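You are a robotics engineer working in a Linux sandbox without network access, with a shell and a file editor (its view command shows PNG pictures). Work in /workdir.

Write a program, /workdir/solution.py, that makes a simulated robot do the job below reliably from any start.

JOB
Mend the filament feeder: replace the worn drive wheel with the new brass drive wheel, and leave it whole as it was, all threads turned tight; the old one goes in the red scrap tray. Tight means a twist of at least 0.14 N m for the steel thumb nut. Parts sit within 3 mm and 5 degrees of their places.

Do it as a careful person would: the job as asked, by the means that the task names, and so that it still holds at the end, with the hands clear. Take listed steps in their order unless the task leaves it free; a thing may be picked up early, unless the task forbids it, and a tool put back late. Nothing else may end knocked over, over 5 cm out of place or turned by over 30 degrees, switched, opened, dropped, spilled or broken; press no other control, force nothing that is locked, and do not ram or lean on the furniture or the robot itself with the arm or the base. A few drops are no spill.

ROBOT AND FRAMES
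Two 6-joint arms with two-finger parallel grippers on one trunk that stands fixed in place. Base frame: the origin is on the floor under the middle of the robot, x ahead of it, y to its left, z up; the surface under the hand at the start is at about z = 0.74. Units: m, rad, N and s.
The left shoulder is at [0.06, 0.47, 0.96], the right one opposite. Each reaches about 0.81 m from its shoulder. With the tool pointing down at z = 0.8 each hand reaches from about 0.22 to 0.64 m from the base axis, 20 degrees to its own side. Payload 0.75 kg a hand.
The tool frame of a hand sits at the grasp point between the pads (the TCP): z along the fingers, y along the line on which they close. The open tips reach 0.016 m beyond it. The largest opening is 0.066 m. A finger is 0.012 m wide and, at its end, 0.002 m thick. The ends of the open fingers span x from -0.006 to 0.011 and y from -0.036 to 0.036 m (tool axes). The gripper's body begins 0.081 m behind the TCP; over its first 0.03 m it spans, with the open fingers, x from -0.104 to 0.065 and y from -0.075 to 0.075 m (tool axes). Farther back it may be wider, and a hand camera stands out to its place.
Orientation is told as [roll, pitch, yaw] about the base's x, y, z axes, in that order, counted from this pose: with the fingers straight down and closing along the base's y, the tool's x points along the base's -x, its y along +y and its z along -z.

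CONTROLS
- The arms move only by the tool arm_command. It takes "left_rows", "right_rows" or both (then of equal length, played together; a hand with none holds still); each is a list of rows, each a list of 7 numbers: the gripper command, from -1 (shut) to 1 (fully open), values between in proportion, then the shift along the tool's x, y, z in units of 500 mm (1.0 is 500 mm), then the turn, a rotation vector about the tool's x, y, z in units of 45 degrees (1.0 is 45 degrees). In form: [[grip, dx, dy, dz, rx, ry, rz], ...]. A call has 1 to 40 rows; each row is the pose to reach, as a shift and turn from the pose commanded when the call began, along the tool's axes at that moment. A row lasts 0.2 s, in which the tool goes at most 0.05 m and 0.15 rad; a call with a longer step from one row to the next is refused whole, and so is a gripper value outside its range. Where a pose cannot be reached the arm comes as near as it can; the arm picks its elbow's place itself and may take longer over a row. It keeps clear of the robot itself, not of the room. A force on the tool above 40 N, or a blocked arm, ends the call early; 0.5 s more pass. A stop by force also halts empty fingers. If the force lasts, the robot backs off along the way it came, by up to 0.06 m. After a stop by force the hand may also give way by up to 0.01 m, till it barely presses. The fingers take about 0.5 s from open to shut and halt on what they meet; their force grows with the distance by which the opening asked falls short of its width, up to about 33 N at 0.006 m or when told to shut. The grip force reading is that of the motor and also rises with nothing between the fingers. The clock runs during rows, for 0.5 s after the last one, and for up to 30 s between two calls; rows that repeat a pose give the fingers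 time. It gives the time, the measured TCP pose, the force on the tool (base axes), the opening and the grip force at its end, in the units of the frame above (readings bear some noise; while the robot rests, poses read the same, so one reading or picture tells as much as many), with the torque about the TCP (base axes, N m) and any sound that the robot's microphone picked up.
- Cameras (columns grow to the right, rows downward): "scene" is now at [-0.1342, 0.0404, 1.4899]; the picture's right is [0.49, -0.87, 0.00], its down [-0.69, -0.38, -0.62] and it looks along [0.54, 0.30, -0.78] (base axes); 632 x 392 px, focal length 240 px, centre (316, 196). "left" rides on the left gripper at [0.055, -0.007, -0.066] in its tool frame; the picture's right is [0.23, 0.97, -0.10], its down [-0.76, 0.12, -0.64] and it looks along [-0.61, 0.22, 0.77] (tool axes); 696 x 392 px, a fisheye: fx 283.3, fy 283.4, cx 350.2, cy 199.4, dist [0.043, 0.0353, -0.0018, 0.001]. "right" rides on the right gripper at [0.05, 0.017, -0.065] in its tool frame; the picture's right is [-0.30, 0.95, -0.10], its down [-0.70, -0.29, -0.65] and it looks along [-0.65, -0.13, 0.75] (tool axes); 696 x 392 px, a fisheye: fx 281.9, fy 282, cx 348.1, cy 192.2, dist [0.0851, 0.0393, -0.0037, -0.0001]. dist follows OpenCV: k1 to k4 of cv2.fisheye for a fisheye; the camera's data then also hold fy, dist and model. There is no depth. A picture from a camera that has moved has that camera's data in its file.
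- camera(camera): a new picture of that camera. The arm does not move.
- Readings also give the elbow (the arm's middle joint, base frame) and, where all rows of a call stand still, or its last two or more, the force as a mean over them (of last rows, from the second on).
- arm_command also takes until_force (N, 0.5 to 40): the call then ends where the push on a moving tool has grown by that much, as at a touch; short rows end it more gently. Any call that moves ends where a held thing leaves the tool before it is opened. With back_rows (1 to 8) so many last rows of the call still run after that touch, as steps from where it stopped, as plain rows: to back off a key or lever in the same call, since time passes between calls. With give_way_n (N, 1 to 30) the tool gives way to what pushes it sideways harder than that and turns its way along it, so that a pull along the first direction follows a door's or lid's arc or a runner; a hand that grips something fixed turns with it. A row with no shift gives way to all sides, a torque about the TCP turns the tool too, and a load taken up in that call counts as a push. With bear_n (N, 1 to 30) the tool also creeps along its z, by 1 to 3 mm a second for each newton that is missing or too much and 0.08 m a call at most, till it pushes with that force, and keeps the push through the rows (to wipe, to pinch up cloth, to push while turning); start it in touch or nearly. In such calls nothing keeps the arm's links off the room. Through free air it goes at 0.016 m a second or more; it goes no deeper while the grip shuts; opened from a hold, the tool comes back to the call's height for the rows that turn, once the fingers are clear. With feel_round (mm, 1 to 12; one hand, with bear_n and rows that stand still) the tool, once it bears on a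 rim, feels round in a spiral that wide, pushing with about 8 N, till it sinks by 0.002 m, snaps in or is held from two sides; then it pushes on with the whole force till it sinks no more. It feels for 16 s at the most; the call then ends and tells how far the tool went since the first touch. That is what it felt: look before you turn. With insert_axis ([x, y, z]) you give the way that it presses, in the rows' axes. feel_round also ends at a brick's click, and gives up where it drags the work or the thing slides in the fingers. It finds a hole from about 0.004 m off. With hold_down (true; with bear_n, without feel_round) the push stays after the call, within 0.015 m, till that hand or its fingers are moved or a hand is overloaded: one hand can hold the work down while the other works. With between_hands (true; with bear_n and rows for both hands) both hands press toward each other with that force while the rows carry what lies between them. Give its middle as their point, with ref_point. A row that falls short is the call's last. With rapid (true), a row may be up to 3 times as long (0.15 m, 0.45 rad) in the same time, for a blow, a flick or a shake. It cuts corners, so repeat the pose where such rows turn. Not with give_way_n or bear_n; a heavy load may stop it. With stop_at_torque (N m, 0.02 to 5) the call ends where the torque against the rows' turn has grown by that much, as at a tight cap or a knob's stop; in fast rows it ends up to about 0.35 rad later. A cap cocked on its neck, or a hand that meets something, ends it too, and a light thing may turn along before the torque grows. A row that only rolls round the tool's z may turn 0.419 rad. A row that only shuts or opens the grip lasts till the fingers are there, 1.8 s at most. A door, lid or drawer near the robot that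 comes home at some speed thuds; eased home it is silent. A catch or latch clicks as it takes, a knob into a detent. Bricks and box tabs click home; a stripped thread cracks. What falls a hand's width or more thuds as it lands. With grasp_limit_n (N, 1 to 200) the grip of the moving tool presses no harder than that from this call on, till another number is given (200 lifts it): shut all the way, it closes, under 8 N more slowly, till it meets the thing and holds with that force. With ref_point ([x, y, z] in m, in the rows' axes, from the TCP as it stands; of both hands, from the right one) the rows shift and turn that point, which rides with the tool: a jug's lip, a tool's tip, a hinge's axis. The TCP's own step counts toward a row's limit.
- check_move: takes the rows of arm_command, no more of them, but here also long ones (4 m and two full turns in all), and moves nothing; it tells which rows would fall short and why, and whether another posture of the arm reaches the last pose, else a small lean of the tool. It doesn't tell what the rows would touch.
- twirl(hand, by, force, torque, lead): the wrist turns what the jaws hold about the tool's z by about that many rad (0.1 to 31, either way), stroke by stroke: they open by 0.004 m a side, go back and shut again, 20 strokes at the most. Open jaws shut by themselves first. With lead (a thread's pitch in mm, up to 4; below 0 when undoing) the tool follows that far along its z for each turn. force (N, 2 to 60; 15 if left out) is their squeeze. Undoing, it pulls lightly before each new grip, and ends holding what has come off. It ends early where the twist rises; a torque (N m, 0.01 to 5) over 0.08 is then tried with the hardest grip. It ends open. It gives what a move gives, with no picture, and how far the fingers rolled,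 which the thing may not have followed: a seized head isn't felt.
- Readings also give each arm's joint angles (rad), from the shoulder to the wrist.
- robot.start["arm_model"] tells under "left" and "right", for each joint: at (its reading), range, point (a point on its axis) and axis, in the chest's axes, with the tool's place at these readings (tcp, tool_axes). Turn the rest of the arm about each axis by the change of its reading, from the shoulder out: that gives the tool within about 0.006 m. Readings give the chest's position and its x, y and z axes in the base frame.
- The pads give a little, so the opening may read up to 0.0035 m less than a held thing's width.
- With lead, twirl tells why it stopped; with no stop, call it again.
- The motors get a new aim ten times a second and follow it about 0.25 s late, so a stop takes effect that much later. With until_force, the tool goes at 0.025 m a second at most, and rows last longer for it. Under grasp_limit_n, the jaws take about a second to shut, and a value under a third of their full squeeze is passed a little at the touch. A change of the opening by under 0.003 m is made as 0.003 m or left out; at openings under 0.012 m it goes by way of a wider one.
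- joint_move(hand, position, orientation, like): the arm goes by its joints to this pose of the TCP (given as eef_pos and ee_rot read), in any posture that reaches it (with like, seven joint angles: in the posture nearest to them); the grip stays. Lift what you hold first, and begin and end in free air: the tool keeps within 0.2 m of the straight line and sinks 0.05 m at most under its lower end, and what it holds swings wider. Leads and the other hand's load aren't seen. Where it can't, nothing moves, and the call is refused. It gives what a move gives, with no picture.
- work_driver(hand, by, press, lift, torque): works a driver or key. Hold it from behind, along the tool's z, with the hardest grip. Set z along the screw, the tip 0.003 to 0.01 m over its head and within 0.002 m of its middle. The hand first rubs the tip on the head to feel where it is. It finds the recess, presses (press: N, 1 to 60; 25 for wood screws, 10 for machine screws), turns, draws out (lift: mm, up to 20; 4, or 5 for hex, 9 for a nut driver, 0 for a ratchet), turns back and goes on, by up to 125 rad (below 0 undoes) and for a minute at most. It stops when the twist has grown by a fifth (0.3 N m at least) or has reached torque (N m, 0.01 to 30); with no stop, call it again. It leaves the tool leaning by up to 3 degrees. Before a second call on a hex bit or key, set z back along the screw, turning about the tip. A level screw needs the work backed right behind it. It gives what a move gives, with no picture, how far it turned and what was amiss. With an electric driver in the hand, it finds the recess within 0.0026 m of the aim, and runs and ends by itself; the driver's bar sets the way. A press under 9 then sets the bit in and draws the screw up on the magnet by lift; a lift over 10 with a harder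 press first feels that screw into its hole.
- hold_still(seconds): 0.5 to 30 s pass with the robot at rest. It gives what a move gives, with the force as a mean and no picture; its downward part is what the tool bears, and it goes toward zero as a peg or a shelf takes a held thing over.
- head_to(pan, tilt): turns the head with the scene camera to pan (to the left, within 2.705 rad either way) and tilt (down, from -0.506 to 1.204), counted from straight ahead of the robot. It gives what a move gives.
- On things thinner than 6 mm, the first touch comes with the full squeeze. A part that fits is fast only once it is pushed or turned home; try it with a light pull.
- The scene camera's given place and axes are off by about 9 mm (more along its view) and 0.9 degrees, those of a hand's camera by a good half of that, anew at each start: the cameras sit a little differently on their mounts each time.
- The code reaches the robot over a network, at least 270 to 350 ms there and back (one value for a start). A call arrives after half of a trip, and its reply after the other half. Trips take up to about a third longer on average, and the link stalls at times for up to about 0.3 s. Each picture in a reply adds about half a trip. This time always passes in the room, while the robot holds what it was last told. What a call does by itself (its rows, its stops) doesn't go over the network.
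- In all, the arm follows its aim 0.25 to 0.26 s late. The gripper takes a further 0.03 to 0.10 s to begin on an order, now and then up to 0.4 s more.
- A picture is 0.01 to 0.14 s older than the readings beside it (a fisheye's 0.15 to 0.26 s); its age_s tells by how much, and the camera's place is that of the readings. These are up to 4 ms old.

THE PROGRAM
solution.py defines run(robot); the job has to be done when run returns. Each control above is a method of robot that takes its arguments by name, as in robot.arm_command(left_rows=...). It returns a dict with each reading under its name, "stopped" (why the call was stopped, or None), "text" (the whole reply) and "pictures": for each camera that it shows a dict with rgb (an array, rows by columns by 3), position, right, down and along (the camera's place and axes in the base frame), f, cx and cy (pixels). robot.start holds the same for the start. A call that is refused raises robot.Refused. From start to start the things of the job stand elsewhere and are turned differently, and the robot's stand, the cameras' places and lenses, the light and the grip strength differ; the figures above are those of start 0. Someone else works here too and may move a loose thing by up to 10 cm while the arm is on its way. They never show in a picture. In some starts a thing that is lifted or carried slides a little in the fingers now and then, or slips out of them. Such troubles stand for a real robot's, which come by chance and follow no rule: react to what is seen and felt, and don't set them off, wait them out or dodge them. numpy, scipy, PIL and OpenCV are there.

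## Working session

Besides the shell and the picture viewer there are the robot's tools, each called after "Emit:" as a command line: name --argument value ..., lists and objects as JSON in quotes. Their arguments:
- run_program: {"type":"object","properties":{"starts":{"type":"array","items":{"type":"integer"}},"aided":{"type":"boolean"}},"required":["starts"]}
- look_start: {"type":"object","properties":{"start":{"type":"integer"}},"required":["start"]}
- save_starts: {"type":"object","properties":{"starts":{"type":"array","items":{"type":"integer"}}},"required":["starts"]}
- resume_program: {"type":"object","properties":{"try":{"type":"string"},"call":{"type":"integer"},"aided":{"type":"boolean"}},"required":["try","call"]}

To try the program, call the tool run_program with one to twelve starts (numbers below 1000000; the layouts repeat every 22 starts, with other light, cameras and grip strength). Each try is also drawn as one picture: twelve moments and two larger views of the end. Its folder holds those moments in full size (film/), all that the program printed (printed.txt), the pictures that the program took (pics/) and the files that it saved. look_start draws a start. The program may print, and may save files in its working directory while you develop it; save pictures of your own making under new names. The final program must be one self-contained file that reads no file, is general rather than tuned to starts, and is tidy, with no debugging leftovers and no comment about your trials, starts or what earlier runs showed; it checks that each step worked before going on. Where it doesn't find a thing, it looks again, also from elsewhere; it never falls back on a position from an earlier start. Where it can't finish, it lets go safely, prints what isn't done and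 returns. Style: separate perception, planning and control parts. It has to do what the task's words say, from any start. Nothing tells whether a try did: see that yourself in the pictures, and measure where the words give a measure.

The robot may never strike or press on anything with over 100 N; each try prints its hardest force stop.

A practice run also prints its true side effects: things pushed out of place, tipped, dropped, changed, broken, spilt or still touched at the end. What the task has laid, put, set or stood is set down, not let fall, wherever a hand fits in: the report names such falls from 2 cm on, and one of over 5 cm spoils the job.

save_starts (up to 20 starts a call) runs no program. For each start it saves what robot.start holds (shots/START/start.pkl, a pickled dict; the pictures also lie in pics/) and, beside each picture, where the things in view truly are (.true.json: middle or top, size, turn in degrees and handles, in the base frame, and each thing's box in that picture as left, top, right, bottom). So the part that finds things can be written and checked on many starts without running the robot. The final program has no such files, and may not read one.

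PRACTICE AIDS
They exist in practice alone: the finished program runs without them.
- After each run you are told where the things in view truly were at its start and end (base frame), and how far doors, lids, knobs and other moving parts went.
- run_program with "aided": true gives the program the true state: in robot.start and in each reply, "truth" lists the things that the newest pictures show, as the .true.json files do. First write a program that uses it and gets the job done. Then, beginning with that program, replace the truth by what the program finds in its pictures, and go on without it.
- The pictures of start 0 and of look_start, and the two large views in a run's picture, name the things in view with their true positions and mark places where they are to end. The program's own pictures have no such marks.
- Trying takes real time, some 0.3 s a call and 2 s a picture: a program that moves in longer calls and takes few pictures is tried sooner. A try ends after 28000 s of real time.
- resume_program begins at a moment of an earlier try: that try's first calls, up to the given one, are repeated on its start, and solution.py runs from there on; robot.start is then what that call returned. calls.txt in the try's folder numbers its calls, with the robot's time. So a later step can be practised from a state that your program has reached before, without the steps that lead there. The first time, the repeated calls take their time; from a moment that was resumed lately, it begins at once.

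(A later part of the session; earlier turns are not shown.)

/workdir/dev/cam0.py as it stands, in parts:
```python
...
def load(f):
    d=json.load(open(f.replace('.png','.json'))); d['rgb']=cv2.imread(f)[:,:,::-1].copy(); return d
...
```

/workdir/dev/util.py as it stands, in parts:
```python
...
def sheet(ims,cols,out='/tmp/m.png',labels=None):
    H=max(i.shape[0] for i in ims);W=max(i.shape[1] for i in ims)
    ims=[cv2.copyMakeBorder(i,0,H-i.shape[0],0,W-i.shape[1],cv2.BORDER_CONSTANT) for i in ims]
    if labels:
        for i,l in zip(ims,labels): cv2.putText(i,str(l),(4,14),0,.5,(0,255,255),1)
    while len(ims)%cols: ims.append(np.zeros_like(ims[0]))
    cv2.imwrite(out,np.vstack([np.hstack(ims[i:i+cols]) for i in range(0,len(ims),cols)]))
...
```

```bash
cd /workdir && cat src/40_calibration.py src/50_bench.py
```

```text
# ======================================================================================
# Perception: where the hand's camera sits, and where the feeder stands.
# ======================================================================================

class Sighting:
    """A pose fitted in the camera's frame, with the weights for comparing it to a prediction."""

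    def __init__(self, fit, pivot, shift, turn, **notes):
        self.pose, self.pivot = fit.pose, np.array(pivot, float)
        covariance = 2 * fit.covariance + np.diag([shift ** 2] * 3 + [turn ** 2] * 3)
        self.weights = np.linalg.cholesky(np.linalg.inv(covariance)).T
        self.__dict__.update(notes)

    def misfit(self, pose):
        return self.weights @ np.r_[transform(pose, self.pivot) - transform(self.pose, self.pivot),
                                    rotation_vector(pose[:3, :3] @ self.pose[:3, :3].T)]


class Mount:
    """The pose of a hand's camera in the tool frame, found from the fingers that it sees."""

    def __init__(self, start, hand):
        axes = Rotation.from_euler("xyz", start[hand + "_ee_rot"]).as_matrix() @ TOOL_DOWN
        tool = pose_of(1000 * np.array(start[hand + "_eef_pos"]), axes)
        self.told = inverse(tool) @ Picture(start["pictures"][hand]).told_pose
        self.change, self.sightings = np.zeros(6), []

    @property
    def pose(self):
        return self.changed(self.change)

    def see_fingers(self, picture, gap):
        fits = [fit_pose(picture, Body(finger_solids(gap), shifted(inverse(self.told), (0, 0, depth))), [],
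                         belief(8.0, 0.006), 50) for depth in range(-20, 21, 5)]
        best = max(fits, key=lambda fit: fit.support * (fit.count > 40))
        if best.support > 0.7:
            self.sightings.append(Sighting(best, (0, 0, 0), 0.4, 0.02))
            self.change = least_squares(self.misfit, self.change).x

    def changed(self, change):
        return self.told @ pose_of(change[:3], rotation(change[3:] / 1000))

    def misfit(self, change):
        fingers = inverse(self.changed(change))
        return np.concatenate([change / (5, 5, 10, 6, 6, 6)] + [seen.misfit(fingers) for seen in self.sightings])


class Site:
    """The feeder's pose and scale, found together with the errors of an arm and of its camera's mount."""

    PIVOT = np.array([0.0, 0.0, 70.0])
    BIAS_SPREAD = np.array([15, 15, 15, 60, 60, 60.0])

    def __init__(self, pose):
        self.pose, self.scale, self.sightings = pose, USUAL_SCALE, {}

    def add(self, fit, arm, mount, fixed):
        """Takes in a view of the feeder. If the feeder is held fixed, only the arm learns from it."""
        sightings = self.sightings.setdefault(arm.hand, [])
        sightings.append(Sighting(fit, self.scale * self.PIVOT, 0.35, 0.003, scale=self.scale, joints=arm.joints))
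        before = np.r_[100 * self.scale, self.pose[:3, 3], 100 * heading_of(self.pose[:3, 0])]
        as_read = arm.chain.forward(sightings[0].joints)[0][:3, 3]

        def misfit(state):
            site, bias, offset, change = np.split(state, [5, 11, 14])
            tools = [shifted(arm.chain.forward(seen.joints + bias / 1000)[0], offset) for seen in sightings]
            errors = [(site - before) / 0.02 if fixed else [(site[0] - 100 * USUAL_SCALE) / 5],
                      bias / self.BIAS_SPREAD, (tools[0][:3, 3] - as_read) / 5, mount.misfit(change)]
            feeder, camera = pose_of(site[1:4], rotation(site[4] / 100 * UP)), mount.changed(change)
            for seen, tool in zip(sightings, tools):
                expected = inverse(tool @ camera) @ feeder
                expected[:3, 3] *= 100 * seen.scale / site[0]
                errors.append(seen.misfit(expected))
            return np.concatenate(errors)

        state = np.r_[before, 1000 * arm.bias, arm.offset, mount.change]
        state = least_squares(misfit, state, loss="soft_l1", f_scale=2.0, x_scale="jac", max_nfev=12).x
        site, bias, arm.offset, mount.change = np.split(state, [5, 11, 14])
        arm.bias = bias / 1000
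        if not fixed:
            self.scale, self.pose = site[0] / 100, pose_of(site[1:4], rotation(site[4] / 100 * UP))
        log('  site', arm.hand, 'k %.3f' % self.scale, site[1:].round(1), 'b', bias.round(), 'M', mount.change.round(1), 'res', misfit(state)[-6:].round(1), 'sup %.2f' % fit.support)  #dev


# ======================================================================================
# Planning: what is where, what an arm reaches, how a hand takes a part and gets to it.
# ======================================================================================

class Part:
    """A part with its seat on the feeder. Its place is "feeder", "table", "tray", "hand" or "lost"."""

    def __init__(self, kind, pin, height, place="feeder"):
        self.kind, self.seat, self.place = kind, np.array([pin, 0.0, height]), place
        self.rise = 0.0
        self.pose = None


class Bench:
    """What is known of the things on the table."""

    def __init__(self):
        self.site = self.tray = self.leaflet = self.room = None
        self.knob, self.cover, self.gear = Part(KNOB, 0, 102), Part(COVER, 0, 93), Part(GEAR, 0, 76)
        self.nuts = [Part(NUT, -STUD, 101), Part(NUT, STUD, 101)]
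        self.worn, self.new = Part(WORN_WHEEL, 0, 54), Part(NEW_WHEEL, 0, 54, "lost")
        self.parts = [self.knob, *self.nuts, self.cover, self.gear, self.worn, self.new]
        self.taken_spots = []

    @property
    def scale(self):
        return self.site.scale if self.site else USUAL_SCALE

    @property
    def table(self):
        return self.site.pose[2, 3] if self.site else USUAL_TABLE

    def solids_of(self, part):
        return scaled(part.kind.solids, self.scale)

    def seat_of(self, part, feeder=None):
        return (self.site.pose if feeder is None else feeder) @ pose_of(self.scale * part.seat)

    def feeder_solids(self, without=None):
        solids = scaled(FRAME, self.scale)
        for part in self.parts:
            if part.place == "feeder" and part is not without:
                solids += scaled(part.kind.solids, self.scale, part.seat + part.rise / self.scale * UP,
                                 traced=part.seat[2] >= self.cover.seat[2])
        return solids

    def things(self, without=None):
        """Everything on the table, as pairs of solids and pose."""
        things = [(self.solids_of(part), part.pose) for part in self.parts
                  if part.place in ("table", "tray") and part is not without]
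        things += [(self.feeder_solids(without), self.site.pose)] if self.site else []
        things += [(self.tray.solids, self.tray.pose)] if self.tray else []
        return things + ([self.leaflet] if self.leaflet else [])

    def free_spots(self, part, near):
        """Places on the bare table with room for the part and the fingers, the nearest first."""
        places = WORK_AREA.points(self.table)[::4, ::4][self.room[::4, ::4] > part.kind.radius + 38]
        others = [(other.pose[:3, 3], other.kind.radius) for other in self.parts
                  if other.place == "table" and other is not part]
        others += [(self.tray.pose[:3, 3], 55)] if self.tray else []
        for middle, radius in others + self.taken_spots:
            places = places[np.linalg.norm((places - middle)[:, :2], axis=1) > radius + part.kind.radius + 40]
        return places[np.argsort(np.linalg.norm((places - near)[:, :2], axis=1))]


class Room:
    """Tells how much room a hand has among things, beyond a margin that grows away from its fingertips."""

    def __init__(self, things, table, points):
        self.things, self.table, self.points = things, table, points
        self.margins = 1.0 + np.minimum(0.07 * np.maximum(FINGERTIP - points[:, 2], 0), 7.0)

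    def at(self, tool):
        """The room to the things, and the room to the table."""
        points, least = transform(tool, self.points), 40.0
        for solids, pose in self.things:
            local = transform(inverse(pose), points)
            for solid in solids:
                near = ((local - solid.middle) ** 2).sum(1) < (solid.radius + least + 8) ** 2
                if near.any():
                    least = min(least, (solid.distances(local[near]) - self.margins[near]).min())
        return least, (points[:, 2] - self.table - self.margins).min()


class Chain:
    """The kinematics of one arm."""

    def __init__(self, start, hand):
        model = start["arm_model"][hand]
        chest = pose_of(1000 * np.array(start["chest position"]), np.array(start["chest axes"]).T)
        self.used = [i for i, axis in enumerate(model["axis"]) if np.linalg.norm(axis) > 0.5]
        self.zero = np.array(model["at"])[self.used]
        self.limits = np.array(model["range"])[self.used]
        self.points = transform(chest, 1000 * np.array(model["point"])[self.used])
        self.axes = unit(np.array(model["axis"])[self.used] @ chest[:3, :3].T)
        self.tool = chest @ pose_of(1000 * np.array(model["tcp"]),
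                                    Rotation.from_matrix(np.array(model["tool_axes"]).T).as_matrix())
        self.shoulder = self.points[1]
        self.span = np.linalg.norm(self.points[2] - self.shoulder) + np.linalg.norm(self.points[4] - self.points[2])
        self.wrist = transform(inverse(self.tool), self.points[4])
        self.roll_sense = np.sign(self.axes[5] @ self.tool[:3, 2])

    def forward(self, joints):
        """The tool's pose and its Jacobian."""
        turn, shift, axes, points = np.eye(3), np.zeros(3), [], []
        for axis, point, angle in zip(self.axes, self.points, joints - self.zero):
            axes.append(turn @ axis)
            points.append(turn @ point + shift)
            turn = turn @ rotation(axis * angle)
            shift = points[-1] - turn @ point
        pose = pose_of(shift, turn) @ self.tool
        return pose, np.vstack([np.cross(axes, pose[:3, 3] - np.array(points)).T, np.array(axes).T])

    def rough(self, pose):
        """Joint angles not far from a pose, with the elbow up and the wrist not turned over."""
        bearing = heading_of(transform(pose, self.wrist) - self.shoulder)
        twist = wrapped(heading_of(pose[:3, 1]) - np.pi / 2 - bearing)
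        return np.array([bearing * np.sign(self.axes[0, 2]), 0.4, 1.1, 0.0, 1.6, -twist * self.roll_sense])

    def solve(self, pose, joints):
        """The joint angles, in the posture of the given ones, that come nearest to the pose."""
        scale = np.array([1, 1, 1, 200, 200, 200.0])
        for _ in range(40):
            now, jacobian = self.forward(joints)
            rows, error = jacobian * scale[:, None], pose_gap(now, pose) * scale
            step = np.linalg.solve(rows.T @ rows + 4.0 * np.eye(6), rows.T @ error)
            joints = np.clip(joints + step * min(1, 0.3 / max(np.abs(step).max(), 1e-9)), *self.limits.T)
            if np.abs(step).max() < 1e-5:
                break
        return joints


PAD = np.array([1.5, 0.0, FINGERTIP - 4])
PITCHES = (0.0, 0.05, -0.05, 0.1, -0.1, 0.15, -0.15, 0.22, -0.22, 0.3, -0.3, 0.4, -0.4, 0.5, -0.5, 0.58, -0.58, 0.66)
HEADINGS = np.arange(-12, 12) * np.pi / 12


def tool_axes(heading, pitch=0.0):
    """The fingers close level, across the heading, and point down and by the pitch ahead."""
    return rotation(heading * UP) @ rotation((0, -pitch, 0)) @ TOOL_DOWN


def leaned_into_reach(arm, pose, pivot, spare=0.0):
    """The pose, leaned about a point toward the shoulder as far as the arm needs to reach it."""
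    axis = unit(np.cross(UP, arm.shoulder - pivot))
    for lean in np.arange(0, 1.0, 0.005):
        if arm.slack(turned(pose, lean * axis, pivot)) >= spare:
            return turned(pose, lean * axis, pivot)
    return None


def viewpoint(arm, target, heading, distance):
    """A pose from which the hand's camera sees a point well clear of the fingers, or None."""
    axes = tool_axes(heading)
    pose = pose_of(target - axes @ (min(0.0, 28 - 0.36 * distance), 0, distance), axes)
    pose = leaned_into_reach(arm, pose, target, 4.0)
    return pose if pose is not None and arm.reaches(pose) else None


class Grasp:
    """How a hand holds an upright part: the tool's pose in the part's frame."""

    def __init__(self, kind, scale, heading, pitch):
        axes = tool_axes(heading, pitch)
        drop = max(-axes[2] @ ((x, 0, FINGERTIP) - PAD) for x in (-2, 8))
        self.pitch, self.cost = pitch, 0.0
        self.tool = pose_of(max(scale * kind.waist, scale * kind.hem + drop) * UP - axes @ PAD, axes)


def opening_for(kind, scale):
    return min(WIDEST, scale * kind.width + 13)


def best_grasp(arm, room, kind, scale, pose, lift, pitches=PITCHES, headings=None):
    """The easiest way to hold a part at a pose and to lift it from there, or None."""
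    if headings is None:
        headings = HEADINGS if kind.is_round else (0.0, np.pi)
    options, best = [], None
    for heading in headings:
        for pitch in pitches:
            grasp = Grasp(kind, scale, heading, pitch)
            tool = pose @ grasp.tool
            slack, roll = min(arm.slack(tool), arm.slack(raised(tool, lift))), abs(arm.chain.rough(tool)[5])
            grasp.cost = 25 * abs(pitch) + 0.5 * roll ** 2 + 0.1 * max(0.0, 10 - slack)
            if slack >= 0 and roll < 2.8:
                options.append(grasp)
    for grasp in sorted(options, key=lambda option: option.cost):
        if best and grasp.cost >= best.cost:
            break
        tool = pose @ grasp.tool
        beside, below = room.at(tool)
        if min(beside, below) >= -0.3:
            beside = min([beside] + [room.at(raised(tool, height))[0] for height in (lift / 2, lift)])
            grasp.cost += 0.08 * max(0.0, 10 - beside) ** 2
            if beside >= -0.3 and (best is None or grasp.cost < best.cost) and arm.reaches(tool):
                best = grasp
    return best


def joint_leg(arm, first, last):
    """Joint angles, one set to a row, for a move that starts and ends gently."""
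    reach = np.linalg.norm(arm.pose_at(first)[:3, 3] - arm.pose_at(last)[:3, 3])
    count = int(max(reach / 26, np.abs(last - first).max() / 0.085, np.sqrt(reach) / 3)) + 1
    return [first + (last - first) * np.sin(np.pi / 2 * (row + 1) / count) ** 2 for row in range(count)]


def route(arm, room, goal):
    """The lowest way to a pose that keeps clear of things, as joint angles."""
    start, last = arm.pose, arm.joints_for(goal)
    wanted = np.minimum(np.minimum(room.at(start), room.at(goal)) - 1.5, (14, 30))
    best, low = (-np.inf, None), min(start[2, 3], goal[2, 3])
    for level in np.arange(low, room.table + 300, 20.0).tolist() or [low]:
        stops = [arm.joints]
        for end in (start, goal):
            if level > end[2, 3] + 3:
                top = raised(end, level - end[2, 3])
                leaned = leaned_into_reach(arm, top, transform(top, PAD))
                stops.append(arm.joints_for(top if leaned is None else leaned))
        path = [joints for first, second in zip(stops, stops[1:] + [last]) for joints in joint_leg(arm, first, second)]
        spare = min((room.at(arm.pose_at(joints)) - wanted).min() for joints in path)
        if spare > best[0] + 1:
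            best = (spare, path)
        if spare >= 0:
            return path
    return best[1]
```

```bash
cd /workdir && cat src/60_arm.py dev/lib.py dev/all.py dev/util.py
```

```text
# ======================================================================================
# Control: one arm.
# ======================================================================================

class Mishap(Exception):
    """A step did not work out; it may be tried again."""


def continued(last, turn):
    """The same rotation as turn, written so that it follows on from the last one."""
    return min(turn, turn - 2 * np.pi * unit(turn), key=lambda vector: np.linalg.norm(vector - last))


def rolls(pose, angle, step=0.4):
    """Poses that roll the tool about its own axis."""
    count = max(1, int(np.ceil(abs(angle) / step)))
    return [pose @ pose_of(axes=rotation(angle * (row + 1) / count * UP)) for row in range(count)]


class Arm:
    """Moves one arm so that its tool, not just its command, gets where it is wanted.

    Each joint truly stands off its reading by a bias. Its weight makes it sag from its command, and
    friction makes it trail by a play either way. The arm learns both and leads the command by them.
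    """

    PLAY = np.array([5.5, 13.0, 7.5, 2.0, 1.5, 4.5]) / 1000
    FINE_JOINTS = [1, 3, 4, 5]
    UNUSED_SPAN = 4.0

    def __init__(self, robot, hand):
        self.robot, self.hand = robot, hand
        self.chain = Chain(robot.start, hand)
        self.bias, self.offset = np.zeros(6), np.zeros(3)
        self.sag = np.array([0.0, -15.0, -11.0, 0.0, 0.0, 0.0]) / 1000
        self.play = self.PLAY.copy()
        self.opening, self.heard, self.aim_known = WIDEST, "", False
        self.take(robot.start)
        self.aim = self.chain.forward(self.joints + self.sag)[0]

    def take(self, reply):
        """Keeps the readings of a reply."""
        def reading(name):
            return np.array(reply[f"{self.hand}_{name}"], float)

        joints = reading("joint angles")[self.chain.used]
        pose, jacobian = self.chain.forward(joints)
        rows, error = jacobian[:3], 1000 * reading("eef_pos") - pose[:3, 3]
        self.joints = joints + rows.T @ np.linalg.solve(rows @ rows.T + 400.0 ** 2 * np.eye(3), error)
        self.gap = 1000 * float(reading("finger_gap"))
        self.force, self.torque = reading("ft_force"), reading("wrist_torque")
        self.stopped = reply.get("stopped")
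        self.heard += "".join(line for line in reply.get("text", "").splitlines() if line.startswith("heard"))
        took(self, reply)  #dev

    def pose_at(self, joints):
        return shifted(self.chain.forward(joints + self.bias)[0], self.offset)

    @property
    def pose(self):
        return self.pose_at(self.joints)

    @property
    def shoulder(self):
        return self.chain.shoulder + self.offset

    @property
    def roll(self):
        return self.joints[5] * self.chain.roll_sense

    def joints_for(self, pose, near=None):
        pose = shifted(pose, -self.offset)
        return self.chain.solve(pose, self.chain.rough(pose) if near is None else near + self.bias) - self.bias

    def slack(self, pose):
        """How much farther the wrist could reach than this pose needs."""
        return self.chain.span - self.UNUSED_SPAN - np.linalg.norm(transform(pose, self.chain.wrist) - self.shoulder)

    def reaches(self, pose):
        joints = self.joints_for(pose)
        inside = (joints > self.chain.limits[:, 0] + 0.08) & (joints < self.chain.limits[:, 1] - 0.08)
        return bool(inside.all()) and distance(self.pose_at(joints), pose) < 1.0

    def send(self, aims, openings=None, **options):
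        """Plays the aims as rows, in as many calls as they need. Tells whether all of them were played."""
        openings = [self.opening] * len(aims) if openings is None else openings
        for first in range(0, len(aims), 40):
            part, rows, turn = aims[first:first + 40], [], np.zeros(3)
            for aim, self.opening in zip(part, openings[first:]):
                local = inverse(self.aim) @ aim
                turn = continued(turn, rotation_vector(local[:3, :3]))
                rows.append(np.r_[2 * self.opening / WIDEST - 1, local[:3, 3] / 500, turn * 4 / np.pi].tolist())
            self.take(self.robot.arm_command(**{self.hand + "_rows": rows}, **options))
            self.aim = part[-1]
            if self.stopped:
                self.aim, self.aim_known = self.chain.forward(self.joints + self.sag)[0], False
                return False
        return True

    def jump(self, joints):
        """Goes by the joints through free air; this also fixes where the command stands."""
        like = np.zeros(7)
        like[self.chain.used] = joints + self.sag
        aim = self.chain.forward(joints + self.sag)[0]
        angles = Rotation.from_matrix(aim[:3, :3] @ TOOL_DOWN).as_euler("xyz")
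        self.take(self.robot.joint_move(hand=self.hand, position=(aim[:3, 3] / 1000).tolist(),
                                        orientation=angles.tolist(), like=like.tolist()))
        log('  jump', self.hand, ((self.joints - joints) * 1000).round())  #dev
        self.aim, self.aim_known = aim, not self.stopped

    def drive(self, path, free=True):
        """Leads the joints along a path; after one in free air they rest in the middle of their play."""
        before = last = self.joints
        way, aims = np.zeros(6), [self.aim]
        for joints in path:
            moving = np.abs(joints - last) > 9e-4
            way = np.where(moving, np.sign(joints - last), way)
            last = np.where(moving, joints, last)
            aims += poses_along(aims[-1], self.chain.forward(last + self.sag + way * self.play)[0], 48.0, 0.145)
        if free:
            aims += [aims[-1]] * 2 + [self.chain.forward(last + self.sag)[0]]
        if not self.send(aims[1:]):
            raise Mishap(f"a move was stopped ({self.stopped})")
        if free and self.aim_known:
            short = np.clip(last - self.joints, -0.008, 0.008) * ((way != 0) | (np.abs(self.joints - before) > 0.002))
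            self.sag += 0.3 * short
            self.play = np.clip(self.play + 0.1 * way * short, 0.5 * self.PLAY, 1.6 * self.PLAY)

    def slide(self, pose, step, free=False):
        """A straight move, by a step to the row."""
        path = [self.joints]
        for between in poses_along(self.pose, pose, step, 0.06):
            path.append(self.joints_for(between, path[-1]))
        self.drive(path[1:], free)

    def trimmed(self, shift, twist, point):
        """Joints that shift a point of the tool a little, using the joints with the finest effect."""
        pose, jacobian = self.chain.forward(self.joints + self.bias)
        lever = pose[:3, :3] @ point
        rows = np.vstack([jacobian[:3] + np.cross(jacobian[3:].T, lever).T, 100 * jacobian[5]])[:, self.FINE_JOINTS]
        joints = self.joints.copy()
        joints[self.FINE_JOINTS] += np.linalg.solve(rows.T @ rows + 400 * np.eye(4), rows.T @ np.r_[shift, 100 * twist])
        return joints

    def settle(self, pose, across=0.8, height=1.0, twist=0.03, point=PAD, tries=6):
        """Moves in free air, and corrects until a point of the tool is within tolerance."""
        for attempt in range(tries + 1):
            shift = transform(pose, point) - transform(self.pose, point)
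            turn = pose_gap(self.pose, pose)[3:]
            askew = np.hypot(*turn[:2]) > 0.02
            there = np.hypot(*shift[:2]) < across and abs(shift[2]) < height and abs(turn[2]) < twist and not askew
            if there or attempt == tries:
                log('  settle', attempt, there, shift.round(1), (turn * 1000).round())  #dev
                return there
            if askew or np.linalg.norm(shift[:2]) > 2.5 or abs(shift[2]) > 5:
                self.slide(pose, 6.0, free=True)
            else:
                shift[2] *= abs(shift[2]) > 0.7 * height
                self.drive([self.trimmed(shift, turn[2] * (abs(turn[2]) > 0.4 * twist), point)])

    def push(self, shift):
        """Shifts the command alone, which changes the force on what the tool touches."""
        if not self.send(poses_along(self.aim, shifted(self.aim, shift), 3.0)):
            raise Mishap(f"a push was stopped ({self.stopped})")

    def relax(self):
        """Sets the command in the middle of the play, where the tool presses on nothing."""
        self.send(poses_along(self.aim, self.chain.forward(self.joints + self.sag)[0], 10.0))

    def grip(self, opening):
        self.opening = opening
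        self.send([self.aim] * 2)

import pickle
_LOG=open('log.txt','w')
np.set_printoptions(suppress=True,linewidth=200,precision=2)
def log(*a):
    print(*a,file=_LOG); _LOG.flush()
def tool(p,yaw=0,lean=(0,0,0)): return pose_of(p,rotation(lean)@rotation([0,0,yaw])@TOOL_DOWN)
def find(r,name): return [t for t in r['truth'] if t['name']==name]
def readings(r): return {k:v for k,v in r.items() if k not in('pictures','text','arm_model')}
_VF=open('views.pks','wb')
def keep(shot,**kw):
    d=dict(shot); d['rgb']=cv2.imencode('.png',np.asarray(d['rgb']))[1].tobytes()
    pickle.dump(dict(shot=d,**kw),_VF); _VF.flush()
import glob as _g
for _f in sorted(_g.glob('/workdir/src/[0-9]*.py'))+['/workdir/dev/util.py']: exec(compile(open(_f).read(),_f,'exec'))
import json,pickle,glob,sys,os
from scipy.optimize import least_squares
np.set_printoptions(suppress=True,linewidth=200,precision=2)
def loadshot(f):
    d=json.load(open(f.replace('.png','.json'))); d['rgb']=cv2.imread(f)[:,:,::-1].copy(); return d
def readpose(r,h): return pose_of(1000*np.array(r[h+'_eef_pos']),Rotation.from_euler('xyz',r[h+'_ee_rot']).as_matrix()@np.diag([-1.,1,-1]))
def overlay(pic,bodies,sc=3,crop=None,gamma=0.8,flip=True):
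    im=np.clip(pic.rgb,0,255)[:,:,::-1]; im=(255*(im/255)**gamma).astype(np.uint8)
    im=cv2.resize(im,None,fx=sc,fy=sc,interpolation=cv2.INTER_CUBIC)
    for b in bodies:
        if not any(s.traced for s in b.solids): continue
        o=Outline(pic,b,[x for x in bodies if x is not b],3.0)
        if not len(o): continue
        o.search(4); f,w=o.matches(np.zeros(len(o)),1.5)
        for p,ok in zip(o.pixels,(np.abs(f)<1.2)&(w>.1)):
            cv2.circle(im,tuple(int(round(v*16)) for v in (p+.5)*sc-.5),16,(0,255,0) if ok else (255,0,255),-1,cv2.LINE_AA,4)
    if flip: im=im[::-1,::-1]
    if crop is not None: im=im[int(crop[1]*sc):int(crop[3]*sc),int(crop[0]*sc):int(crop[2]*sc)]
    return np.ascontiguousarray(im)
def sheet(ims,cols,out='/tmp/m.png',labels=None):
    H=max(i.shape[0] for i in ims);W=max(i.shape[1] for i in ims)
    ims=[cv2.copyMakeBorder(i,0,H-i.shape[0],0,W-i.shape[1],cv2.BORDER_CONSTANT) for i in ims]
    if labels:
        for i,l in zip(ims,labels): cv2.putText(i,str(l),(4,14),0,.5,(0,255,255),1)
    while len(ims)%cols: ims.append(np.zeros_like(ims[0]))
    cv2.imwrite(out,np.vstack([np.hstack(ims[i:i+cols]) for i in range(0,len(ims),cols)]))
def src_points(solids,source):
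    out=np.zeros((len(source),3))
    for k in np.unique(source[:,0]).astype(int):
        m=source[:,0]==k; c=solids[k].corners; a=c[source[m,1].astype(int)]; b=c[source[m,2].astype(int)]
        out[m]=a+source[m,3:4]*(b-a)
    return out
def loadviews(f):
    out=[]
    with open(f,'rb') as h:
        while True:
            try: d=pickle.load(h)
            except Exception: break
            d['shot']['rgb']=cv2.imdecode(np.frombuffer(d['shot']['rgb'],np.uint8),1); out.append(d)
    return out
def at(S,u,z): return [Solid(*np.split(s.corners+(u,0,z),2),s.material,s.traced) for s in S]
def full(): return FRAME+at(COVER.solids[:1],0,93)+at(KNOB.solids,0,102)+[cylinder(17.3,(76,86),'white',traced=False),cylinder(9,(54,93),'worn',traced=False)]+at(NUT.solids,48,101.3)+at(NUT.solids,-48,101.3)
TR={int(k):v for k,v in json.load(open('/workdir/dev/truth.json')).items()}
def sno(f): return int(f.split('_start')[1].split('/')[0])
```

```bash
cd /workdir && cat dev/ops.py dev/e14.py dev/e13.py; cat dev/e9.py dev/e10.py dev/e11.py; cat dev/truth.json | head -c 1200
```

```text
def rolled(aim,angle): return aim@pose_of((0,0,0),rotation([0,0,angle]))
def rolls(a,angle,step=.4):
    n=int(np.ceil(abs(angle)/step)); return [rolled(a,angle*(k+1)/n) for k in range(n)]
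def roll(A,angle,step=.4,**kw): return A.send(rolls(A.aim,angle,step),**kw)
def tipz(x): return transform(inverse(x.W)@x.A.pose,[0,0,16])[2]
def park(x,u,v,z,opening,name,yaw=0):
    A=x.A
    x.go(raised(A.pose,145-tipz(x)),3); x.snap('inhand '+name,[name]); A.jump(x.F(u,v,145,yaw)); x.go(x.F(u,v,z+8,yaw),1); x.snap('inhand '+name,[name])
    A.follow(poses_along(A.pose,x.F(u,v,z-2,yaw),2),False); x.st('down'); A.grip(opening); 
    A.follow(poses_along(A.pose,raised(A.pose,30),10),False); x.snap('parked '+name,[name]); A.move(x.F(u,v,145,yaw))
def pull(x,name,z,opening,yaw=0,u=0,top=135):
    A=x.A
    A.jump(x.F(u,0,145,yaw)); A.grip(opening)
    x.go(x.F(u,0,118,yaw),1); x.snap('above '+name); x.go(x.F(u,0,z,yaw)); A.grip(0); x.st('grip'); x.snap('gripped '+name,[name])
    for zz in list(range(int(z)+6,int(z)+20,4)):
        A.follow([x.F(u,0,zz,yaw)],False); x.st(f'pull{zz}')
    A.follow(poses_along(A.pose,x.F(u,0,top,yaw),4),False); x.st('pulled'); x.tr([name])
def unscrew(x,u):
    A=x.A
    A.jump(x.F(u,0,145)); A.grip(32); x.go(x.F(u,0,125),1.5); x.go(x.F(u,0,105.5),.6); x.snap('at nut')
    roll(A,A.joints[5]+2.8)
    for i in range(9):
        a=A.aim; f=rolls(a,-5.6); b=rolls(raised(f[-1],.6),5.6)
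        A.send([a]+f+[f[-1]]*2+b,[0]*(len(f)+2)+[31]*(len(b)+1))
    x.st('undone'); x.tr(['steel thumb nut']); roll(A,A.joints[5]-.45); A.grip(0); x.snap('gripped nut')
    A.follow(poses_along(A.pose,raised(A.pose,20),3),False); x.st('lifted'); x.tr(['steel thumb nut'])
def looks(x,tag):
    A=x.A; A.grip(66)
    for u,v,z,yaw,pitch in [(0,0,125,0,0),(0,-60,110,0,.2),(-20,-90,60,0,.5),(0,0,125,-.9,0),(-90,-40,90,-.9,.2),(40,-60,120,.5,.2),(0,0,125,-2.2,0),(0,0,125,1.3,0)]:
        A.move(raised(A.pose,145-tipz(x))); A.jump(x.F(u,v,150,yaw,pitch)); A.move(x.F(u,v,z,yaw,pitch)); x.snap(tag)
    A.move(raised(A.pose,145-tipz(x)))

def where(x,name,near=None):
    L=[transform(inverse(x.W),1000*np.array(t['centre'])) for t in find(x.snapr,name)]
    return L[0] if near is None else min(L,key=lambda p:np.linalg.norm(p[:2]-near))
def pick(x,name,u,v,z,opening,yaw=0):
    A=x.A; A.jump(x.F(u,v,145,yaw)); A.grip(opening); x.go(x.F(u,v,35,yaw),1.5); x.snap('over '+name,[name])
    x.go(x.F(u,v,z,yaw),.8); A.grip(0); x.st('grip'); A.follow(poses_along(A.pose,raised(A.pose,20),5),False); A.move(x.F(u,v,150,yaw)); x.snap('inhand '+name,[name])
def descend(x,u,v,z0,z1,yaw=0,step=3,name=None):
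    A=x.A
    for z in np.arange(z0,z1-.1,-step):
        A.follow(poses_along(A.pose,x.F(u,v,z,yaw),1.5),False); x.st(f'to{z:.0f}')
        if name: x.tr([name])
        if A.force[2]>22: break
def up(x,z,step=5):
    A=x.A; A.follow(poses_along(A.pose,raised(A.pose,z-tipz(x)),step),False)
def screw(x,u,name='steel thumb nut'):
    A=x.A
    A.jump(x.F(u,0,150)); x.go(x.F(u,0,120),.7); x.snap('over stud',[name])
    descend(x,u,0,114,106,0,4); x.tr([name]); A.relax(); A.grip(31); x.tr([name]); x.go(x.F(u,0,110),.7)
    roll(A,A.joints[5]-2.8)
    for i in range(12):
        A.grip(0); a=A.aim; A.send([raised(a,-6)]); r=roll(A,5.6,stop_at_torque=.12); x.st('tighten'); x.tr([name])
        if r['stopped']: break
        A.send([raised(A.aim,6-.7)]); A.grip(31); roll(A,A.joints[5]-2.8)
    for i in range(10):
        roll(A,.06); x.st('more'); x.tr([name])
    A.relax(); A.grip(31); up(x,145); x.snap('tight',[name])
def reach(A,p):
    c=A.chain; piv=p[:3,3].copy(); ax=unit(np.cross(UP,c.shoulder-piv))
    while np.linalg.norm(transform(p,[0,0,-c.hand_length])-c.shoulder)>598: p=turned(p,ax*.005,piv)
    return p
def run(robot):
    A={h:Arm(robot,h) for h in('left','right')}
    def snap(h,tag):
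        r=robot.camera(camera=h); a=A.get(h)
        keep(r['pictures'][h],tag=tag,hand=h,truth=r.get('truth'),joints=a and a.joints,gap=a and a.gap,r=a and readings(a.reply)); return r
    for h,a in A.items():
        a.home=tool(a.chain.shoulder+[240,60,-30]); a.jump(a.home)
    a=A['left']; snap('left','fingers'); a.grip(24); snap('left','fingers'); a.grip(66)
    robot.head_to(pan=.08,tilt=.9); r=snap('scene','scene')
    T={t['name']:t for t in robot.start['truth']+r['truth']}
    c=T['feeder cover']; k=c['size'][0]/.118; W=pose_of(1000*np.array(c['centre'])-[0,0,97*k],rotation([0,0,np.radians(c['yaw'])]))
    y0=np.radians(c['yaw']+90)
    for u,v,z,yaw,p in [(-5,-30,230,0,0),(0,-10,135,0,0),(0,0,135,1.3,0),(0,0,135,-1.5,0),(0,0,135,-2.7,0),(-110,0,135,-1.55,0),(-150,0,60,-1.55,0),(-220,-30,70,-1.42,0),(-290,-50,90,-1.4,0),(-200,-50,100,-1.33,.5),(-170,-130,70,-.92,0),(-220,-180,70,-.88,0),(-80,-150,80,-.5,0),(-80,-130,90,-.55,.55),(0,-180,100,0,0),(80,-160,100,.46,0),(130,-130,100,.78,0),(0,-110,120,0,.5),(-30,-60,200,-.4,-.2)]:
        a.move(reach(a,tool(transform(W,[u,v,z+16]),y0+yaw,direction(y0+yaw-np.pi/2)*p)),35); r=snap('left','feeder')
def run(robot):
    A={h:Arm(robot,h) for h in('left','right')}
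    for h,a in A.items():
        a.home=tool(a.chain.shoulder+[240,0,-30]); a.jump(a.home)
    a=A['left']
    robot.head_to(pan=.15,tilt=.75)
    def snap(tag):
        r=robot.camera(camera='scene'); keep(r['pictures']['scene'],tag=tag,pose=a.pose,gap=a.gap)
    R=rotation([-np.pi/2,0,0])@TOOL_DOWN
    p=pose_of([110,-10,1290],R)
    c=robot.start['pictures']['scene']; eye=1000*np.array(c['position']); d=eye-p[:3,3]; ang=np.arctan2(d[2],-d[0])
    for k in (1,0,-1):
        q=turned(p,[0,ang+k*np.pi/2,0],p[:3,3]); a.jump(q); snap('open')
        if k==0: a.grip(24); snap('shut'); a.grip(66)
def run(robot):
    A=Arm(robot,'left'); out=[]; rng=np.random.default_rng(1)
    A.jump(tool([500,330,900])); q0=A.chain.solve(A.aim,A.joints)
    amp=np.array([10,24,22,10,10,12])/1000
    def cmd(tag,q,n=1):
        A.send([A.chain.forward(q)[0]]*n); out.append((tag,q-q0,A.joints-q0,np.array(A.reply['left_joint angles'])[A.chain.used]-q0,A.force,A.torque,A.reply['time']))
    w=np.r_[np.arange(0,10),np.arange(10,-10,-1),np.arange(-10,10),np.arange(10,0,-1)]/10
    for s in w: cmd('tri',q0+amp*s)
    for i in range(8): cmd('hold',q0+amp*.1,3)
    for i in range(50): cmd('rand',q0+amp*rng.uniform(-1,1,6),2)
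    for i in range(16):
        c=q0+amp*rng.uniform(-.5,.5,6); n=[8,14][i%2]
        Q=[c+amp*1.0*(1-k/n)*(-1)**k for k in range(n+1)]
        A.send([A.chain.forward(q)[0] for q in Q for _ in range(2)]); cmd('dither%d'%n,c)
    pickle.dump(out,open('id.pkl','wb'))
def run(robot):
    x=X(robot);A=x.A; B='brass drive wheel'; y=-.9
    b=transform(inverse(x.W),[405,305,740])
    pick(x,B,b[0],b[1],12,30,y)
    A.jump(x.F(0,0,150,y)); x.go(x.F(0,0,126,y),.5); x.snap('over shaft',[B])
    for du,dv in [(0,0),(1,0),(0,-1.5),(2,0),(0,2.5),(-3,0),(0,-3.5)]:
        x.go(x.F(du,dv,126,y),.5); x.tr([B]); log('offset',du,dv)
        descend(x,du,dv,120,112,y,4); x.tr([B])
        A.follow(poses_along(A.pose,raised(A.pose,130-tipz(x)),3),False); A.relax()
    x.go(x.F(0,0,126,y),.5); descend(x,0,0,115,75,y,10); descend(x,0,0,70,56,y,2); x.snap('seated',[B]); A.relax(); A.grip(24); x.tr([B])
    A.follow(poses_along(A.pose,x.F(0,0,145,y),8),False); x.snap('done',[B])
def run(robot):
    x=X(robot);A=x.A; G='white gear'; y=-.9; A.sag[1]=-.019
    f=lambda p: transform(inverse(x.W),[p[0],p[1],740])
    b=f([525,362]); pick(x,G,b[0],b[1],1.5,50,y)
    A.jump(x.F(0,0,150,y)); x.go(x.F(0,0,116,y)); x.snap('over shaft',[G])
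    descend(x,0,0,108,92,y,8)
    for dy in (0,.05,.1,.15):
        A.follow([x.F(0,0,90,y+dy)],False); descend(x,0,0,84,74,y+dy,5); x.tr([G]); 
        if dy<.15: up(x,92)
    x.snap('seated',[G]); A.relax(); A.grip(48); up(x,145); x.snap('done',[G])
    C='feeder cover'; y=np.radians(-83.25)
    b=f([460,517]); pick(x,C,b[0],b[1],1.5,66,y)
    A.jump(x.F(0,0,150,y)); x.go(x.F(0,0,116,y)); x.snap('over shaft',[C])
    descend(x,0,0,110,90,y,4,C); x.snap('seated',[C]); A.relax(); A.grip(66); up(x,145); x.snap('done',[C])
    N='steel thumb nut'
    H='red hand wheel'; b=f([463,375]); pick(x,H,b[0],b[1],2,44)
    A.jump(x.F(0,0,150)); x.go(x.F(0,0,116)); x.snap('over shaft',[H])
    descend(x,0,0,110,90,0,2,H); x.snap('seated',[H]); A.relax(); A.grip(44); up(x,145); x.snap('done',[H])
{"3": {"brass drive wheel": {"name": "brass drive wheel", "centre": [0.562, -0.002, 0.751], "size": [0.017, 0.017, 0.021], "yaw": -23.0, "tilt": 0, "foot_top_z": [0.74, 0.761]}, "white gear": {"name": "white gear", "centre": [0.509, 0.107, 0.82], "size": [0.033, 0.033, 0.015], "yaw": -95.0, "tilt": 0, "foot_top_z": [0.812, 0.828]}, "feeder cover": {"name": "feeder cover", "centre": [0.509, 0.107, 0.832], "size": [0.112, 0.047, 0.008], "yaw": -95.0, "tilt": 0, "foot_top_z": [0.828, 0.836]}, "steel thumb nut": {"name": "steel thumb nut", "centre": [0.506, 0.061, 0.843], "size": [0.02, 0.02, 0.013], "yaw": 171.0, "tilt": 0, "foot_top_z": [0.837, 0.85]}, "red hand wheel": {"name": "red hand wheel", "centre": [0.509, 0.107, 0.844], "size": [0.027, 0.027, 0.013], "yaw": -95.0, "tilt": 0, "foot_top_z": [0.837, 0.85]}, "worn drive wheel": {"name": "worn drive wheel", "centre": [0.509, 0.107, 0.802], "size": [0.017, 0.017, 0.021], "yaw": -95.0, "tilt": 0, "foot_top_z": [0.791, 0.812]}, "scrap": {"name":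 "scrap", "top": [0.37, -0.046, 0.744], "size": [0.108, 0.072], "yaw": 14.0}, "red scrap tray": {"name": "red scrap tray", "centre": [0.37, -0.046, 0.752], "size": [0.114, 0.078, 0.024], "yaw
```

```bash
cd /workdir && ls runs | tail -30 | tr '\n' ' '; ls runs/013_start0 runs/018_start2; du -sh runs shots; cat shots/0/pics/000_scene.true.json | head -c 2500
```

```text
004_start9 005_start0 006_start0 006_start4 006_start8 007_start0 008_start0 009_start0 010_start0 010_start4 011_start0 012_start0 013_start0 016_start1 016_start10 016_start13 016_start16 016_start17 016_start18 016_start2 016_start3 016_start5 016_start6 016_start7 016_start9 017_start223 018_start10 018_start13 018_start17 018_start2 runs/013_start0:
calls.txt
film.png
log.txt
printed.txt
solution.py
views.pkl

runs/018_start2:
calls.txt
film
film.png
log.txt
pics
printed.txt
solution.py
views.pks
456M	runs
202M	shots
{"time_s": 0.0, "things": [{"name": "brass drive wheel", "centre": [0.405, 0.305, 0.751], "size": [0.018, 0.018, 0.022], "yaw": -143.0, "tilt": 0, "foot_top_z": [0.74, 0.762]}, {"name": "white gear", "centre": [0.479, 0.228, 0.824], "size": [0.035, 0.035, 0.016], "yaw": -83.0, "tilt": 0, "foot_top_z": [0.816, 0.832]}, {"name": "feeder cover", "centre": [0.479, 0.228, 0.837], "size": [0.118, 0.05, 0.008], "yaw": -83.0, "tilt": 0, "foot_top_z": [0.833, 0.841], "box": [339, 166, 371, 180]}, {"name": "steel thumb nut", "centre": [0.474, 0.275, 0.848], "size": [0.021, 0.021, 0.014], "yaw": 58.0, "tilt": 0, "foot_top_z": [0.841, 0.855]}, {"name": "steel thumb nut", "centre": [0.485, 0.18, 0.849], "size": [0.021, 0.021, 0.014], "yaw": 144.0, "tilt": 0, "foot_top_z": [0.842, 0.856], "box": [365, 170, 371, 176]}, {"name": "red hand wheel", "centre": [0.479, 0.228, 0.849], "size": [0.028, 0.028,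 0.014], "yaw": -83.0, "tilt": 0, "foot_top_z": [0.842, 0.856], "box": [351, 167, 359, 174]}, {"name": "worn drive wheel", "centre": [0.479, 0.228, 0.805], "size": [0.018, 0.018, 0.022], "yaw": -83.0, "tilt": 0, "foot_top_z": [0.794, 0.816]}, {"name": "scrap", "top": [0.434, 0.068, 0.744], "size": [0.105, 0.078], "yaw": -68.0}, {"name": "red scrap tray", "centre": [0.434, 0.068, 0.752], "size": [0.111, 0.084, 0.025], "yaw": -68.0, "tilt": 0, "foot_top_z": [0.74, 0.765], "box": [372, 199, 404, 223]}, {"name": "leaflet", "centre": [0.658, 0.133, 0.871], "size": [0.415, 0.19, 0.262], "yaw": -88.0, "tilt": 0, "foot_top_z": [0.74, 1.002], "box": [336, 96, 452, 202]}]}
```

View /workdir/start0/pics/000_scene.png

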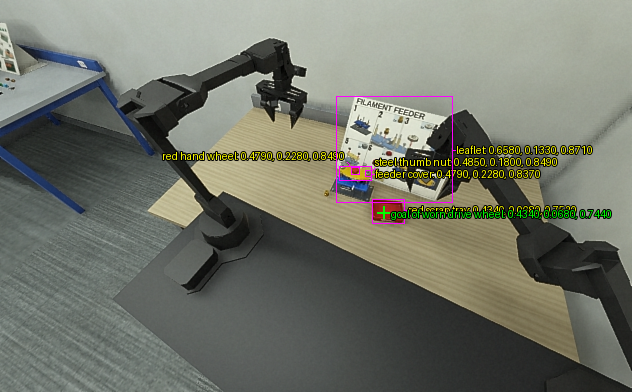

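```bash
cd /workdir && cat > /tmp/v.py <<'E'
exec(open('/workdir/dev/all.py').read())
ims=[];L=[]
for r in ('011','012','013'):
    V=pickle.load(open(f'/workdir/runs/{r}_start0/views.pkl','rb'))
    for tag,rd,pic,tr in V:
        if tag.startswith('over') :
            ims.append(cv2.resize(np.ascontiguousarray(np.asarray(pic['rgb'])[::-1,::-1,::-1]),None,fx=.7,fy=.7,interpolation=cv2.INTER_AREA));L.append(tag)
print(len(ims))
sheet(ims[:12],3,labels=L[:12])
E
python /tmp/v.py; sed -n 1,60p runs/013_start0/log.txt | cut -c1-200; cat dev/e12.py
```

```text
14
go True 2.9 [-1.1 -0.4  0.9] [-1. -1.  5.] sag [  0. -21.  -9.   0.  -1.   2.] play [ 5.5 12.5  8.1  2.1  1.8  3.9]
      white gear [-128.   61.    8.] yaw -83.0 tilt 0
go True 2.5 [ 0.4 -0.6 -0.3] [-2. -2.  2.] sag [  0. -20.  -9.   1.  -2.   2.] play [ 5.5 12.5  8.2  2.2  2.1  4. ]
grip t 814.3 tip [-128.1   62.4    1.6] z [0.  0.3] roll -0.7 gap 33.7 F [ 4.  -1.   1.2] T -0.07 gf 33.0 []
      white gear [-127.   62.  156.] yaw -83.0 tilt 0
go True 3.9 [ 0.5 -0.1 -0.3] [-2. -1.  3.] sag [ -0. -20.  -9.  -0.  -2.   1.] play [ 5.6 12.7  8.   2.2  2.4  3.7]
      white gear [  1.   1. 122.] yaw -98.0 tilt 0
to108 t 827.5 tip [ -0.5   0.3 112. ] z [ 0.1 -0.1] roll -0.41 gap 32.8 F [-3.   0.7  9.4] T -0.04 gf 32.4 []
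to100 t 830.0 tip [-0.6 -0.3 99.2] z [-0.  -0.2] roll -0.4 gap 32.8 F [ 0.6 -0.5  1.3] T 0.02 gf 33.3 []
to92 t 832.0 tip [-0.6 -0.7 90.5] z [-0.3 -0.2] roll -0.41 gap 32.8 F [ 1.  -0.8  1.8] T 0.0 gf 33.2 []
to84 t 834.6 tip [-0.3 -0.4 82.7] z [-0.3 -0.3] roll -0.41 gap 32.8 F [-0.8  0.8  2.1] T -0.02 gf 33.0 []
to79 t 836.1 tip [-0.4 -0.7 78. ] z [-0.3 -0.3] roll -0.4 gap 32.8 F [-0.7  0.1  1.1] T -0.01 gf 32.9 []
to74 t 837.5 tip [-0.3 -0.3 77.8] z [-0.2 -0.2] roll -0.41 gap 32.8 F [-3.5  2.3 10.6] T -0.01 gf 33.1 []
      white gear [ 1.  1. 84.] yaw -98.0 tilt 0
to84 t 841.8 tip [-0.5 -0.2 83.3] z [-0.2 -0.1] roll -0.35 gap 32.8 F [-0.4 -0.3  2.3] T -0.07 gf 33.1 []
to79 t 843.2 tip [-0.4 -0.4 78.5] z [-0.1  0. ] roll -0.35 gap 32.8 F [-0.6  0.   2.2] T -0.04 gf 33.4 []
to74 t 844.9 tip [-0.5 -0.4 78. ] z [-0.1  0. ] roll -0.35 gap 32.8 F [-0.1  1.2 11.8] T 0.04 gf 33.2 []
      white gear [ 1.  1. 84.] yaw -95.0 tilt 0
to84 t 849.1 tip [-0.3 -0.6 83.2] z [-0.  0.] roll -0.3 gap 32.8 F [0.4 0.2 1.6] T 0.0 gf 33.0 []
to79 t 850.5 tip [-0.4 -0.5 79.7] z [-0.1 -0.1] roll -0.3 gap 32.8 F [-2.9  2.9  1.3] T 0.02 gf 32.8 []
to74 t 852.1 tip [-0.3 -0.4 77.9] z [-0.1 -0. ] roll -0.3 gap 32.8 F [-0.9  1.6  8.7] T -0.01 gf 33.3 []
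      white gear [ 1.  1. 84.] yaw -92.0 tilt 0
to84 t 856.4 tip [-0.5 -0.5 83.9] z [-0.2 -0.1] roll -0.25 gap 32.8 F [ 1.  -0.6  2.1] T -0.07 gf 33.1 []
to79 t 858.0 tip [-0.4 -0.4 78.2] z [-0.1 -0. ] roll -0.26 gap 32.8 F [-0.7 -0.7  1.3] T -0.01 gf 33.0 []
to74 t 859.5 tip [-0.3 -0.2 77.8] z [0.  0.1] roll -0.25 gap 32.8 F [-1.5  0.8 12.3] T 0.0 gf 33.2 []
      white gear [ 1.  1. 84.] yaw -89.0 tilt 0
      white gear [ 1.  1. 84.] yaw -89.0 tilt 0
      white gear [ 1.  1. 84.] yaw -89.0 tilt 0
go True 2.8 [ 0.2  0.8 -0.7] [-1.  0. -1.] sag [ -1. -20.  -9.  -0.  -2.   0.] play [ 5.8 13.   7.9  2.2  2.4  4. ]
      feeder cover [-290.   15.    4.] yaw -83.0 tilt 0
go True 2.7 [-0.4  0.1 -0.3] [-1.  2.  1.] sag [ -1. -20.  -9.  -0.  -2.   1.] play [ 5.8 13.   7.9  2.2  2.3  4. ]
grip t 876.8 tip [-289.6   14.8    1.8] z [-0.1 -0. ] roll -1.6 gap 49.0 F [-0.9  0.9 -0.2] T 0.03 gf 33.5 []
      feeder cover [-289.   15.  153.] yaw -83.0 tilt 0
go True 3.8 [ 0.2 -0.5  0.6] [ 3. -6. -4.] sag [ -0. -20.  -9.   0.  -0.  -1.] play [ 5.6 12.3  7.9  2.2  1.9  4.3]
      feeder cover [ -0.  -0. 117.] yaw -83.0 tilt 1
to110 t 889.9 tip [ -0.3  -0.1 109. ] z [-0.1 -0.4] roll -0.96 gap 49.0 F [ 1. -1.  2.] T 0.04 gf 32.6 []
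      feeder cover [ -0.   1. 111.] yaw -83.0 tilt 1
to106 t 891.1 tip [ -0.5  -0.5 104. ] z [-0.1 -0.1] roll -0.96 gap 49.0 F [-0.2  0.8 -0.4] T -0.04 gf 33.1 []
      feeder cover [ -0.  -0. 105.] yaw -83.0 tilt 0
to102 t 892.3 tip [-0.2 -0.7 99.3] z [-0.1 -0.1] roll -0.96 gap 49.0 F [0.  0.6 0.8] T 0.02 gf 33.4 []
      feeder cover [ -0.  -0. 100.] yaw -83.0 tilt 0
to98 t 893.4 tip [-0.1 -0.7 97.5] z [-0.1 -0.2] roll -0.96 gap 49.0 F [0.9 0.3 1.1] T 0.05 gf 32.8 []
      feeder cover [-0. -0. 99.] yaw -83.0 tilt 1
to94 t 894.8 tip [ 0.7  0.4 95.2] z [-0.  0.] roll -0.96 gap 49.0 F [-0.5 -0.5  4.4] T -0.02 gf 32.5 []
      feeder cover [ 1.  1. 97.] yaw -83.0 tilt 0
to90 t 896.5 tip [ 0.6  0.5 95.2] z [-0.  0.] roll -0.96 gap 49.0 F [-1.   0.7 13.5] T 0.02 gf 32.8 []
      feeder cover [ 1.  1. 97.] yaw -83.0 tilt 0
      feeder cover [ 1.  1. 97.] yaw -83.0 tilt 0
      feeder cover [ 1.  1. 97.] yaw -83.0 tilt 0
go True 2.9 [ 0.7 -0.3 -0. ] [ 2. -1. -1.] sag [  0. -19. -10.  -1.   0.  -1.] play [ 5.4 12.5  7.6  2.   1.8  4.4]
      red hand wheel [-148.    1.    7.] yaw -83.0 tilt 0
go True 2.5 [ 0.1  0.6 -0.8] [0. 4. 2.] sag [ -0. -18. -11.  -1.   1.  -1.] play [ 5.2 12.9  7.4  1.8  1.5  4.3]
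grip t 913.0 tip [-147.7    0.6    2.8] z [-0.   0.1] roll 0.2 gap 26.4 F [-1.9  0.8 -0.2] T 0.02 gf 33.6 []
      red hand wheel [-148.    0.  154.] yaw -82.0 tilt 0
go True 3.8 [ 0.1 -0.5  0.6] [-4. -5. -1.] sag [ -0. -19.  -9.   1.  -1.  -2.] play [ 5.1 12.2  8.   2.2  1.   4.3]
      red hand wheel [ -0.   1. 119.] yaw -82.0 tilt 1
to110 t 925.7 tip [ -0.3   0.3 113.1] z [-0.1 -0. ] roll 0.49 gap 26.4 F [-1.7  0.7  8.3] T -0.02 gf 33.2 []
      red hand wheel [ -0.   1. 117.] yaw -82.0 tilt 0
to108 t 927.3 tip [ -0.3   0.4 112.9] z [-0.1 -0. ] roll 0.49 gap 26.4 F [-1.4  0.  12.7] T 0.04 gf 33.4 []
      red hand wheel [ -0.   1. 117.] yaw -82.0 tilt 0
def reach(A,p):
    c=A.chain; piv=p[:3,3].copy(); ax=unit(np.cross(UP,c.shoulder-piv))
    while np.linalg.norm(transform(p,[0,0,-c.hand_length])-c.shoulder)>598: p=turned(p,ax*.005,piv)
    return p
def run(robot):
    A={h:Arm(robot,h) for h in('left','right')}
    def snap(h,tag):
        r=robot.camera(camera=h); a=A.get(h)
        keep(r['pictures'][h],tag=tag,hand=h,truth=r.get('truth'),joints=a and a.joints,gap=a and a.gap,r=a and readings(a.reply)); return r
    for h,a in A.items():
        a.home=tool(a.chain.shoulder+[240,0,-30]); a.jump(a.home)
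        snap(h,'fingers'); a.grip(24); snap(h,'fingers'); a.grip(66)
    robot.head_to(pan=.08,tilt=.9); r=snap('scene','scene')
    T={t['name']:t for t in robot.start['truth']+r['truth']}
    c=T['feeder cover']; k=c['size'][0]/.118; W=pose_of(1000*np.array(c['centre'])-[0,0,97*k],rotation([0,0,np.radians(c['yaw'])]))
    a=A['left']; y0=np.radians(c['yaw']+90)
    a.move(raised(a.pose,40),40)
    for u,v,z,yaw in [(-5,-15,230,0),(30,0,135,0),(0,0,135,1.3),(0,0,135,-1.5),(0,0,135,-2.7),(-130,-10,135,-1.2),(-60,-70,135,-.3)]:
        a.move(reach(a,tool(transform(W,[u,v,z+16]),y0+yaw)),35); r=snap('left','feeder'); T.update({t['name']:t for t in r['truth']})
    if 'brass drive wheel' in T:
        b=1000*np.array(T['brass drive wheel']['centre']); h=min(A,key=lambda h:np.linalg.norm(A[h].chain.shoulder-b))
        if h=='right': a.move(a.home,40)
        a=A[h]; yaw=heading_of(b-a.chain.shoulder)
        a.move(reach(a,tool(b+[0,0,150],yaw)),35); snap(h,'brass far')
        if np.linalg.norm(b[:2]-W[:2,3])>160 and b[0]<520:
            a.grip(36); a.move(reach(a,tool(b+[0,0,45],yaw))); snap(h,'brass near')
    log('time',a.reply['time'])
```

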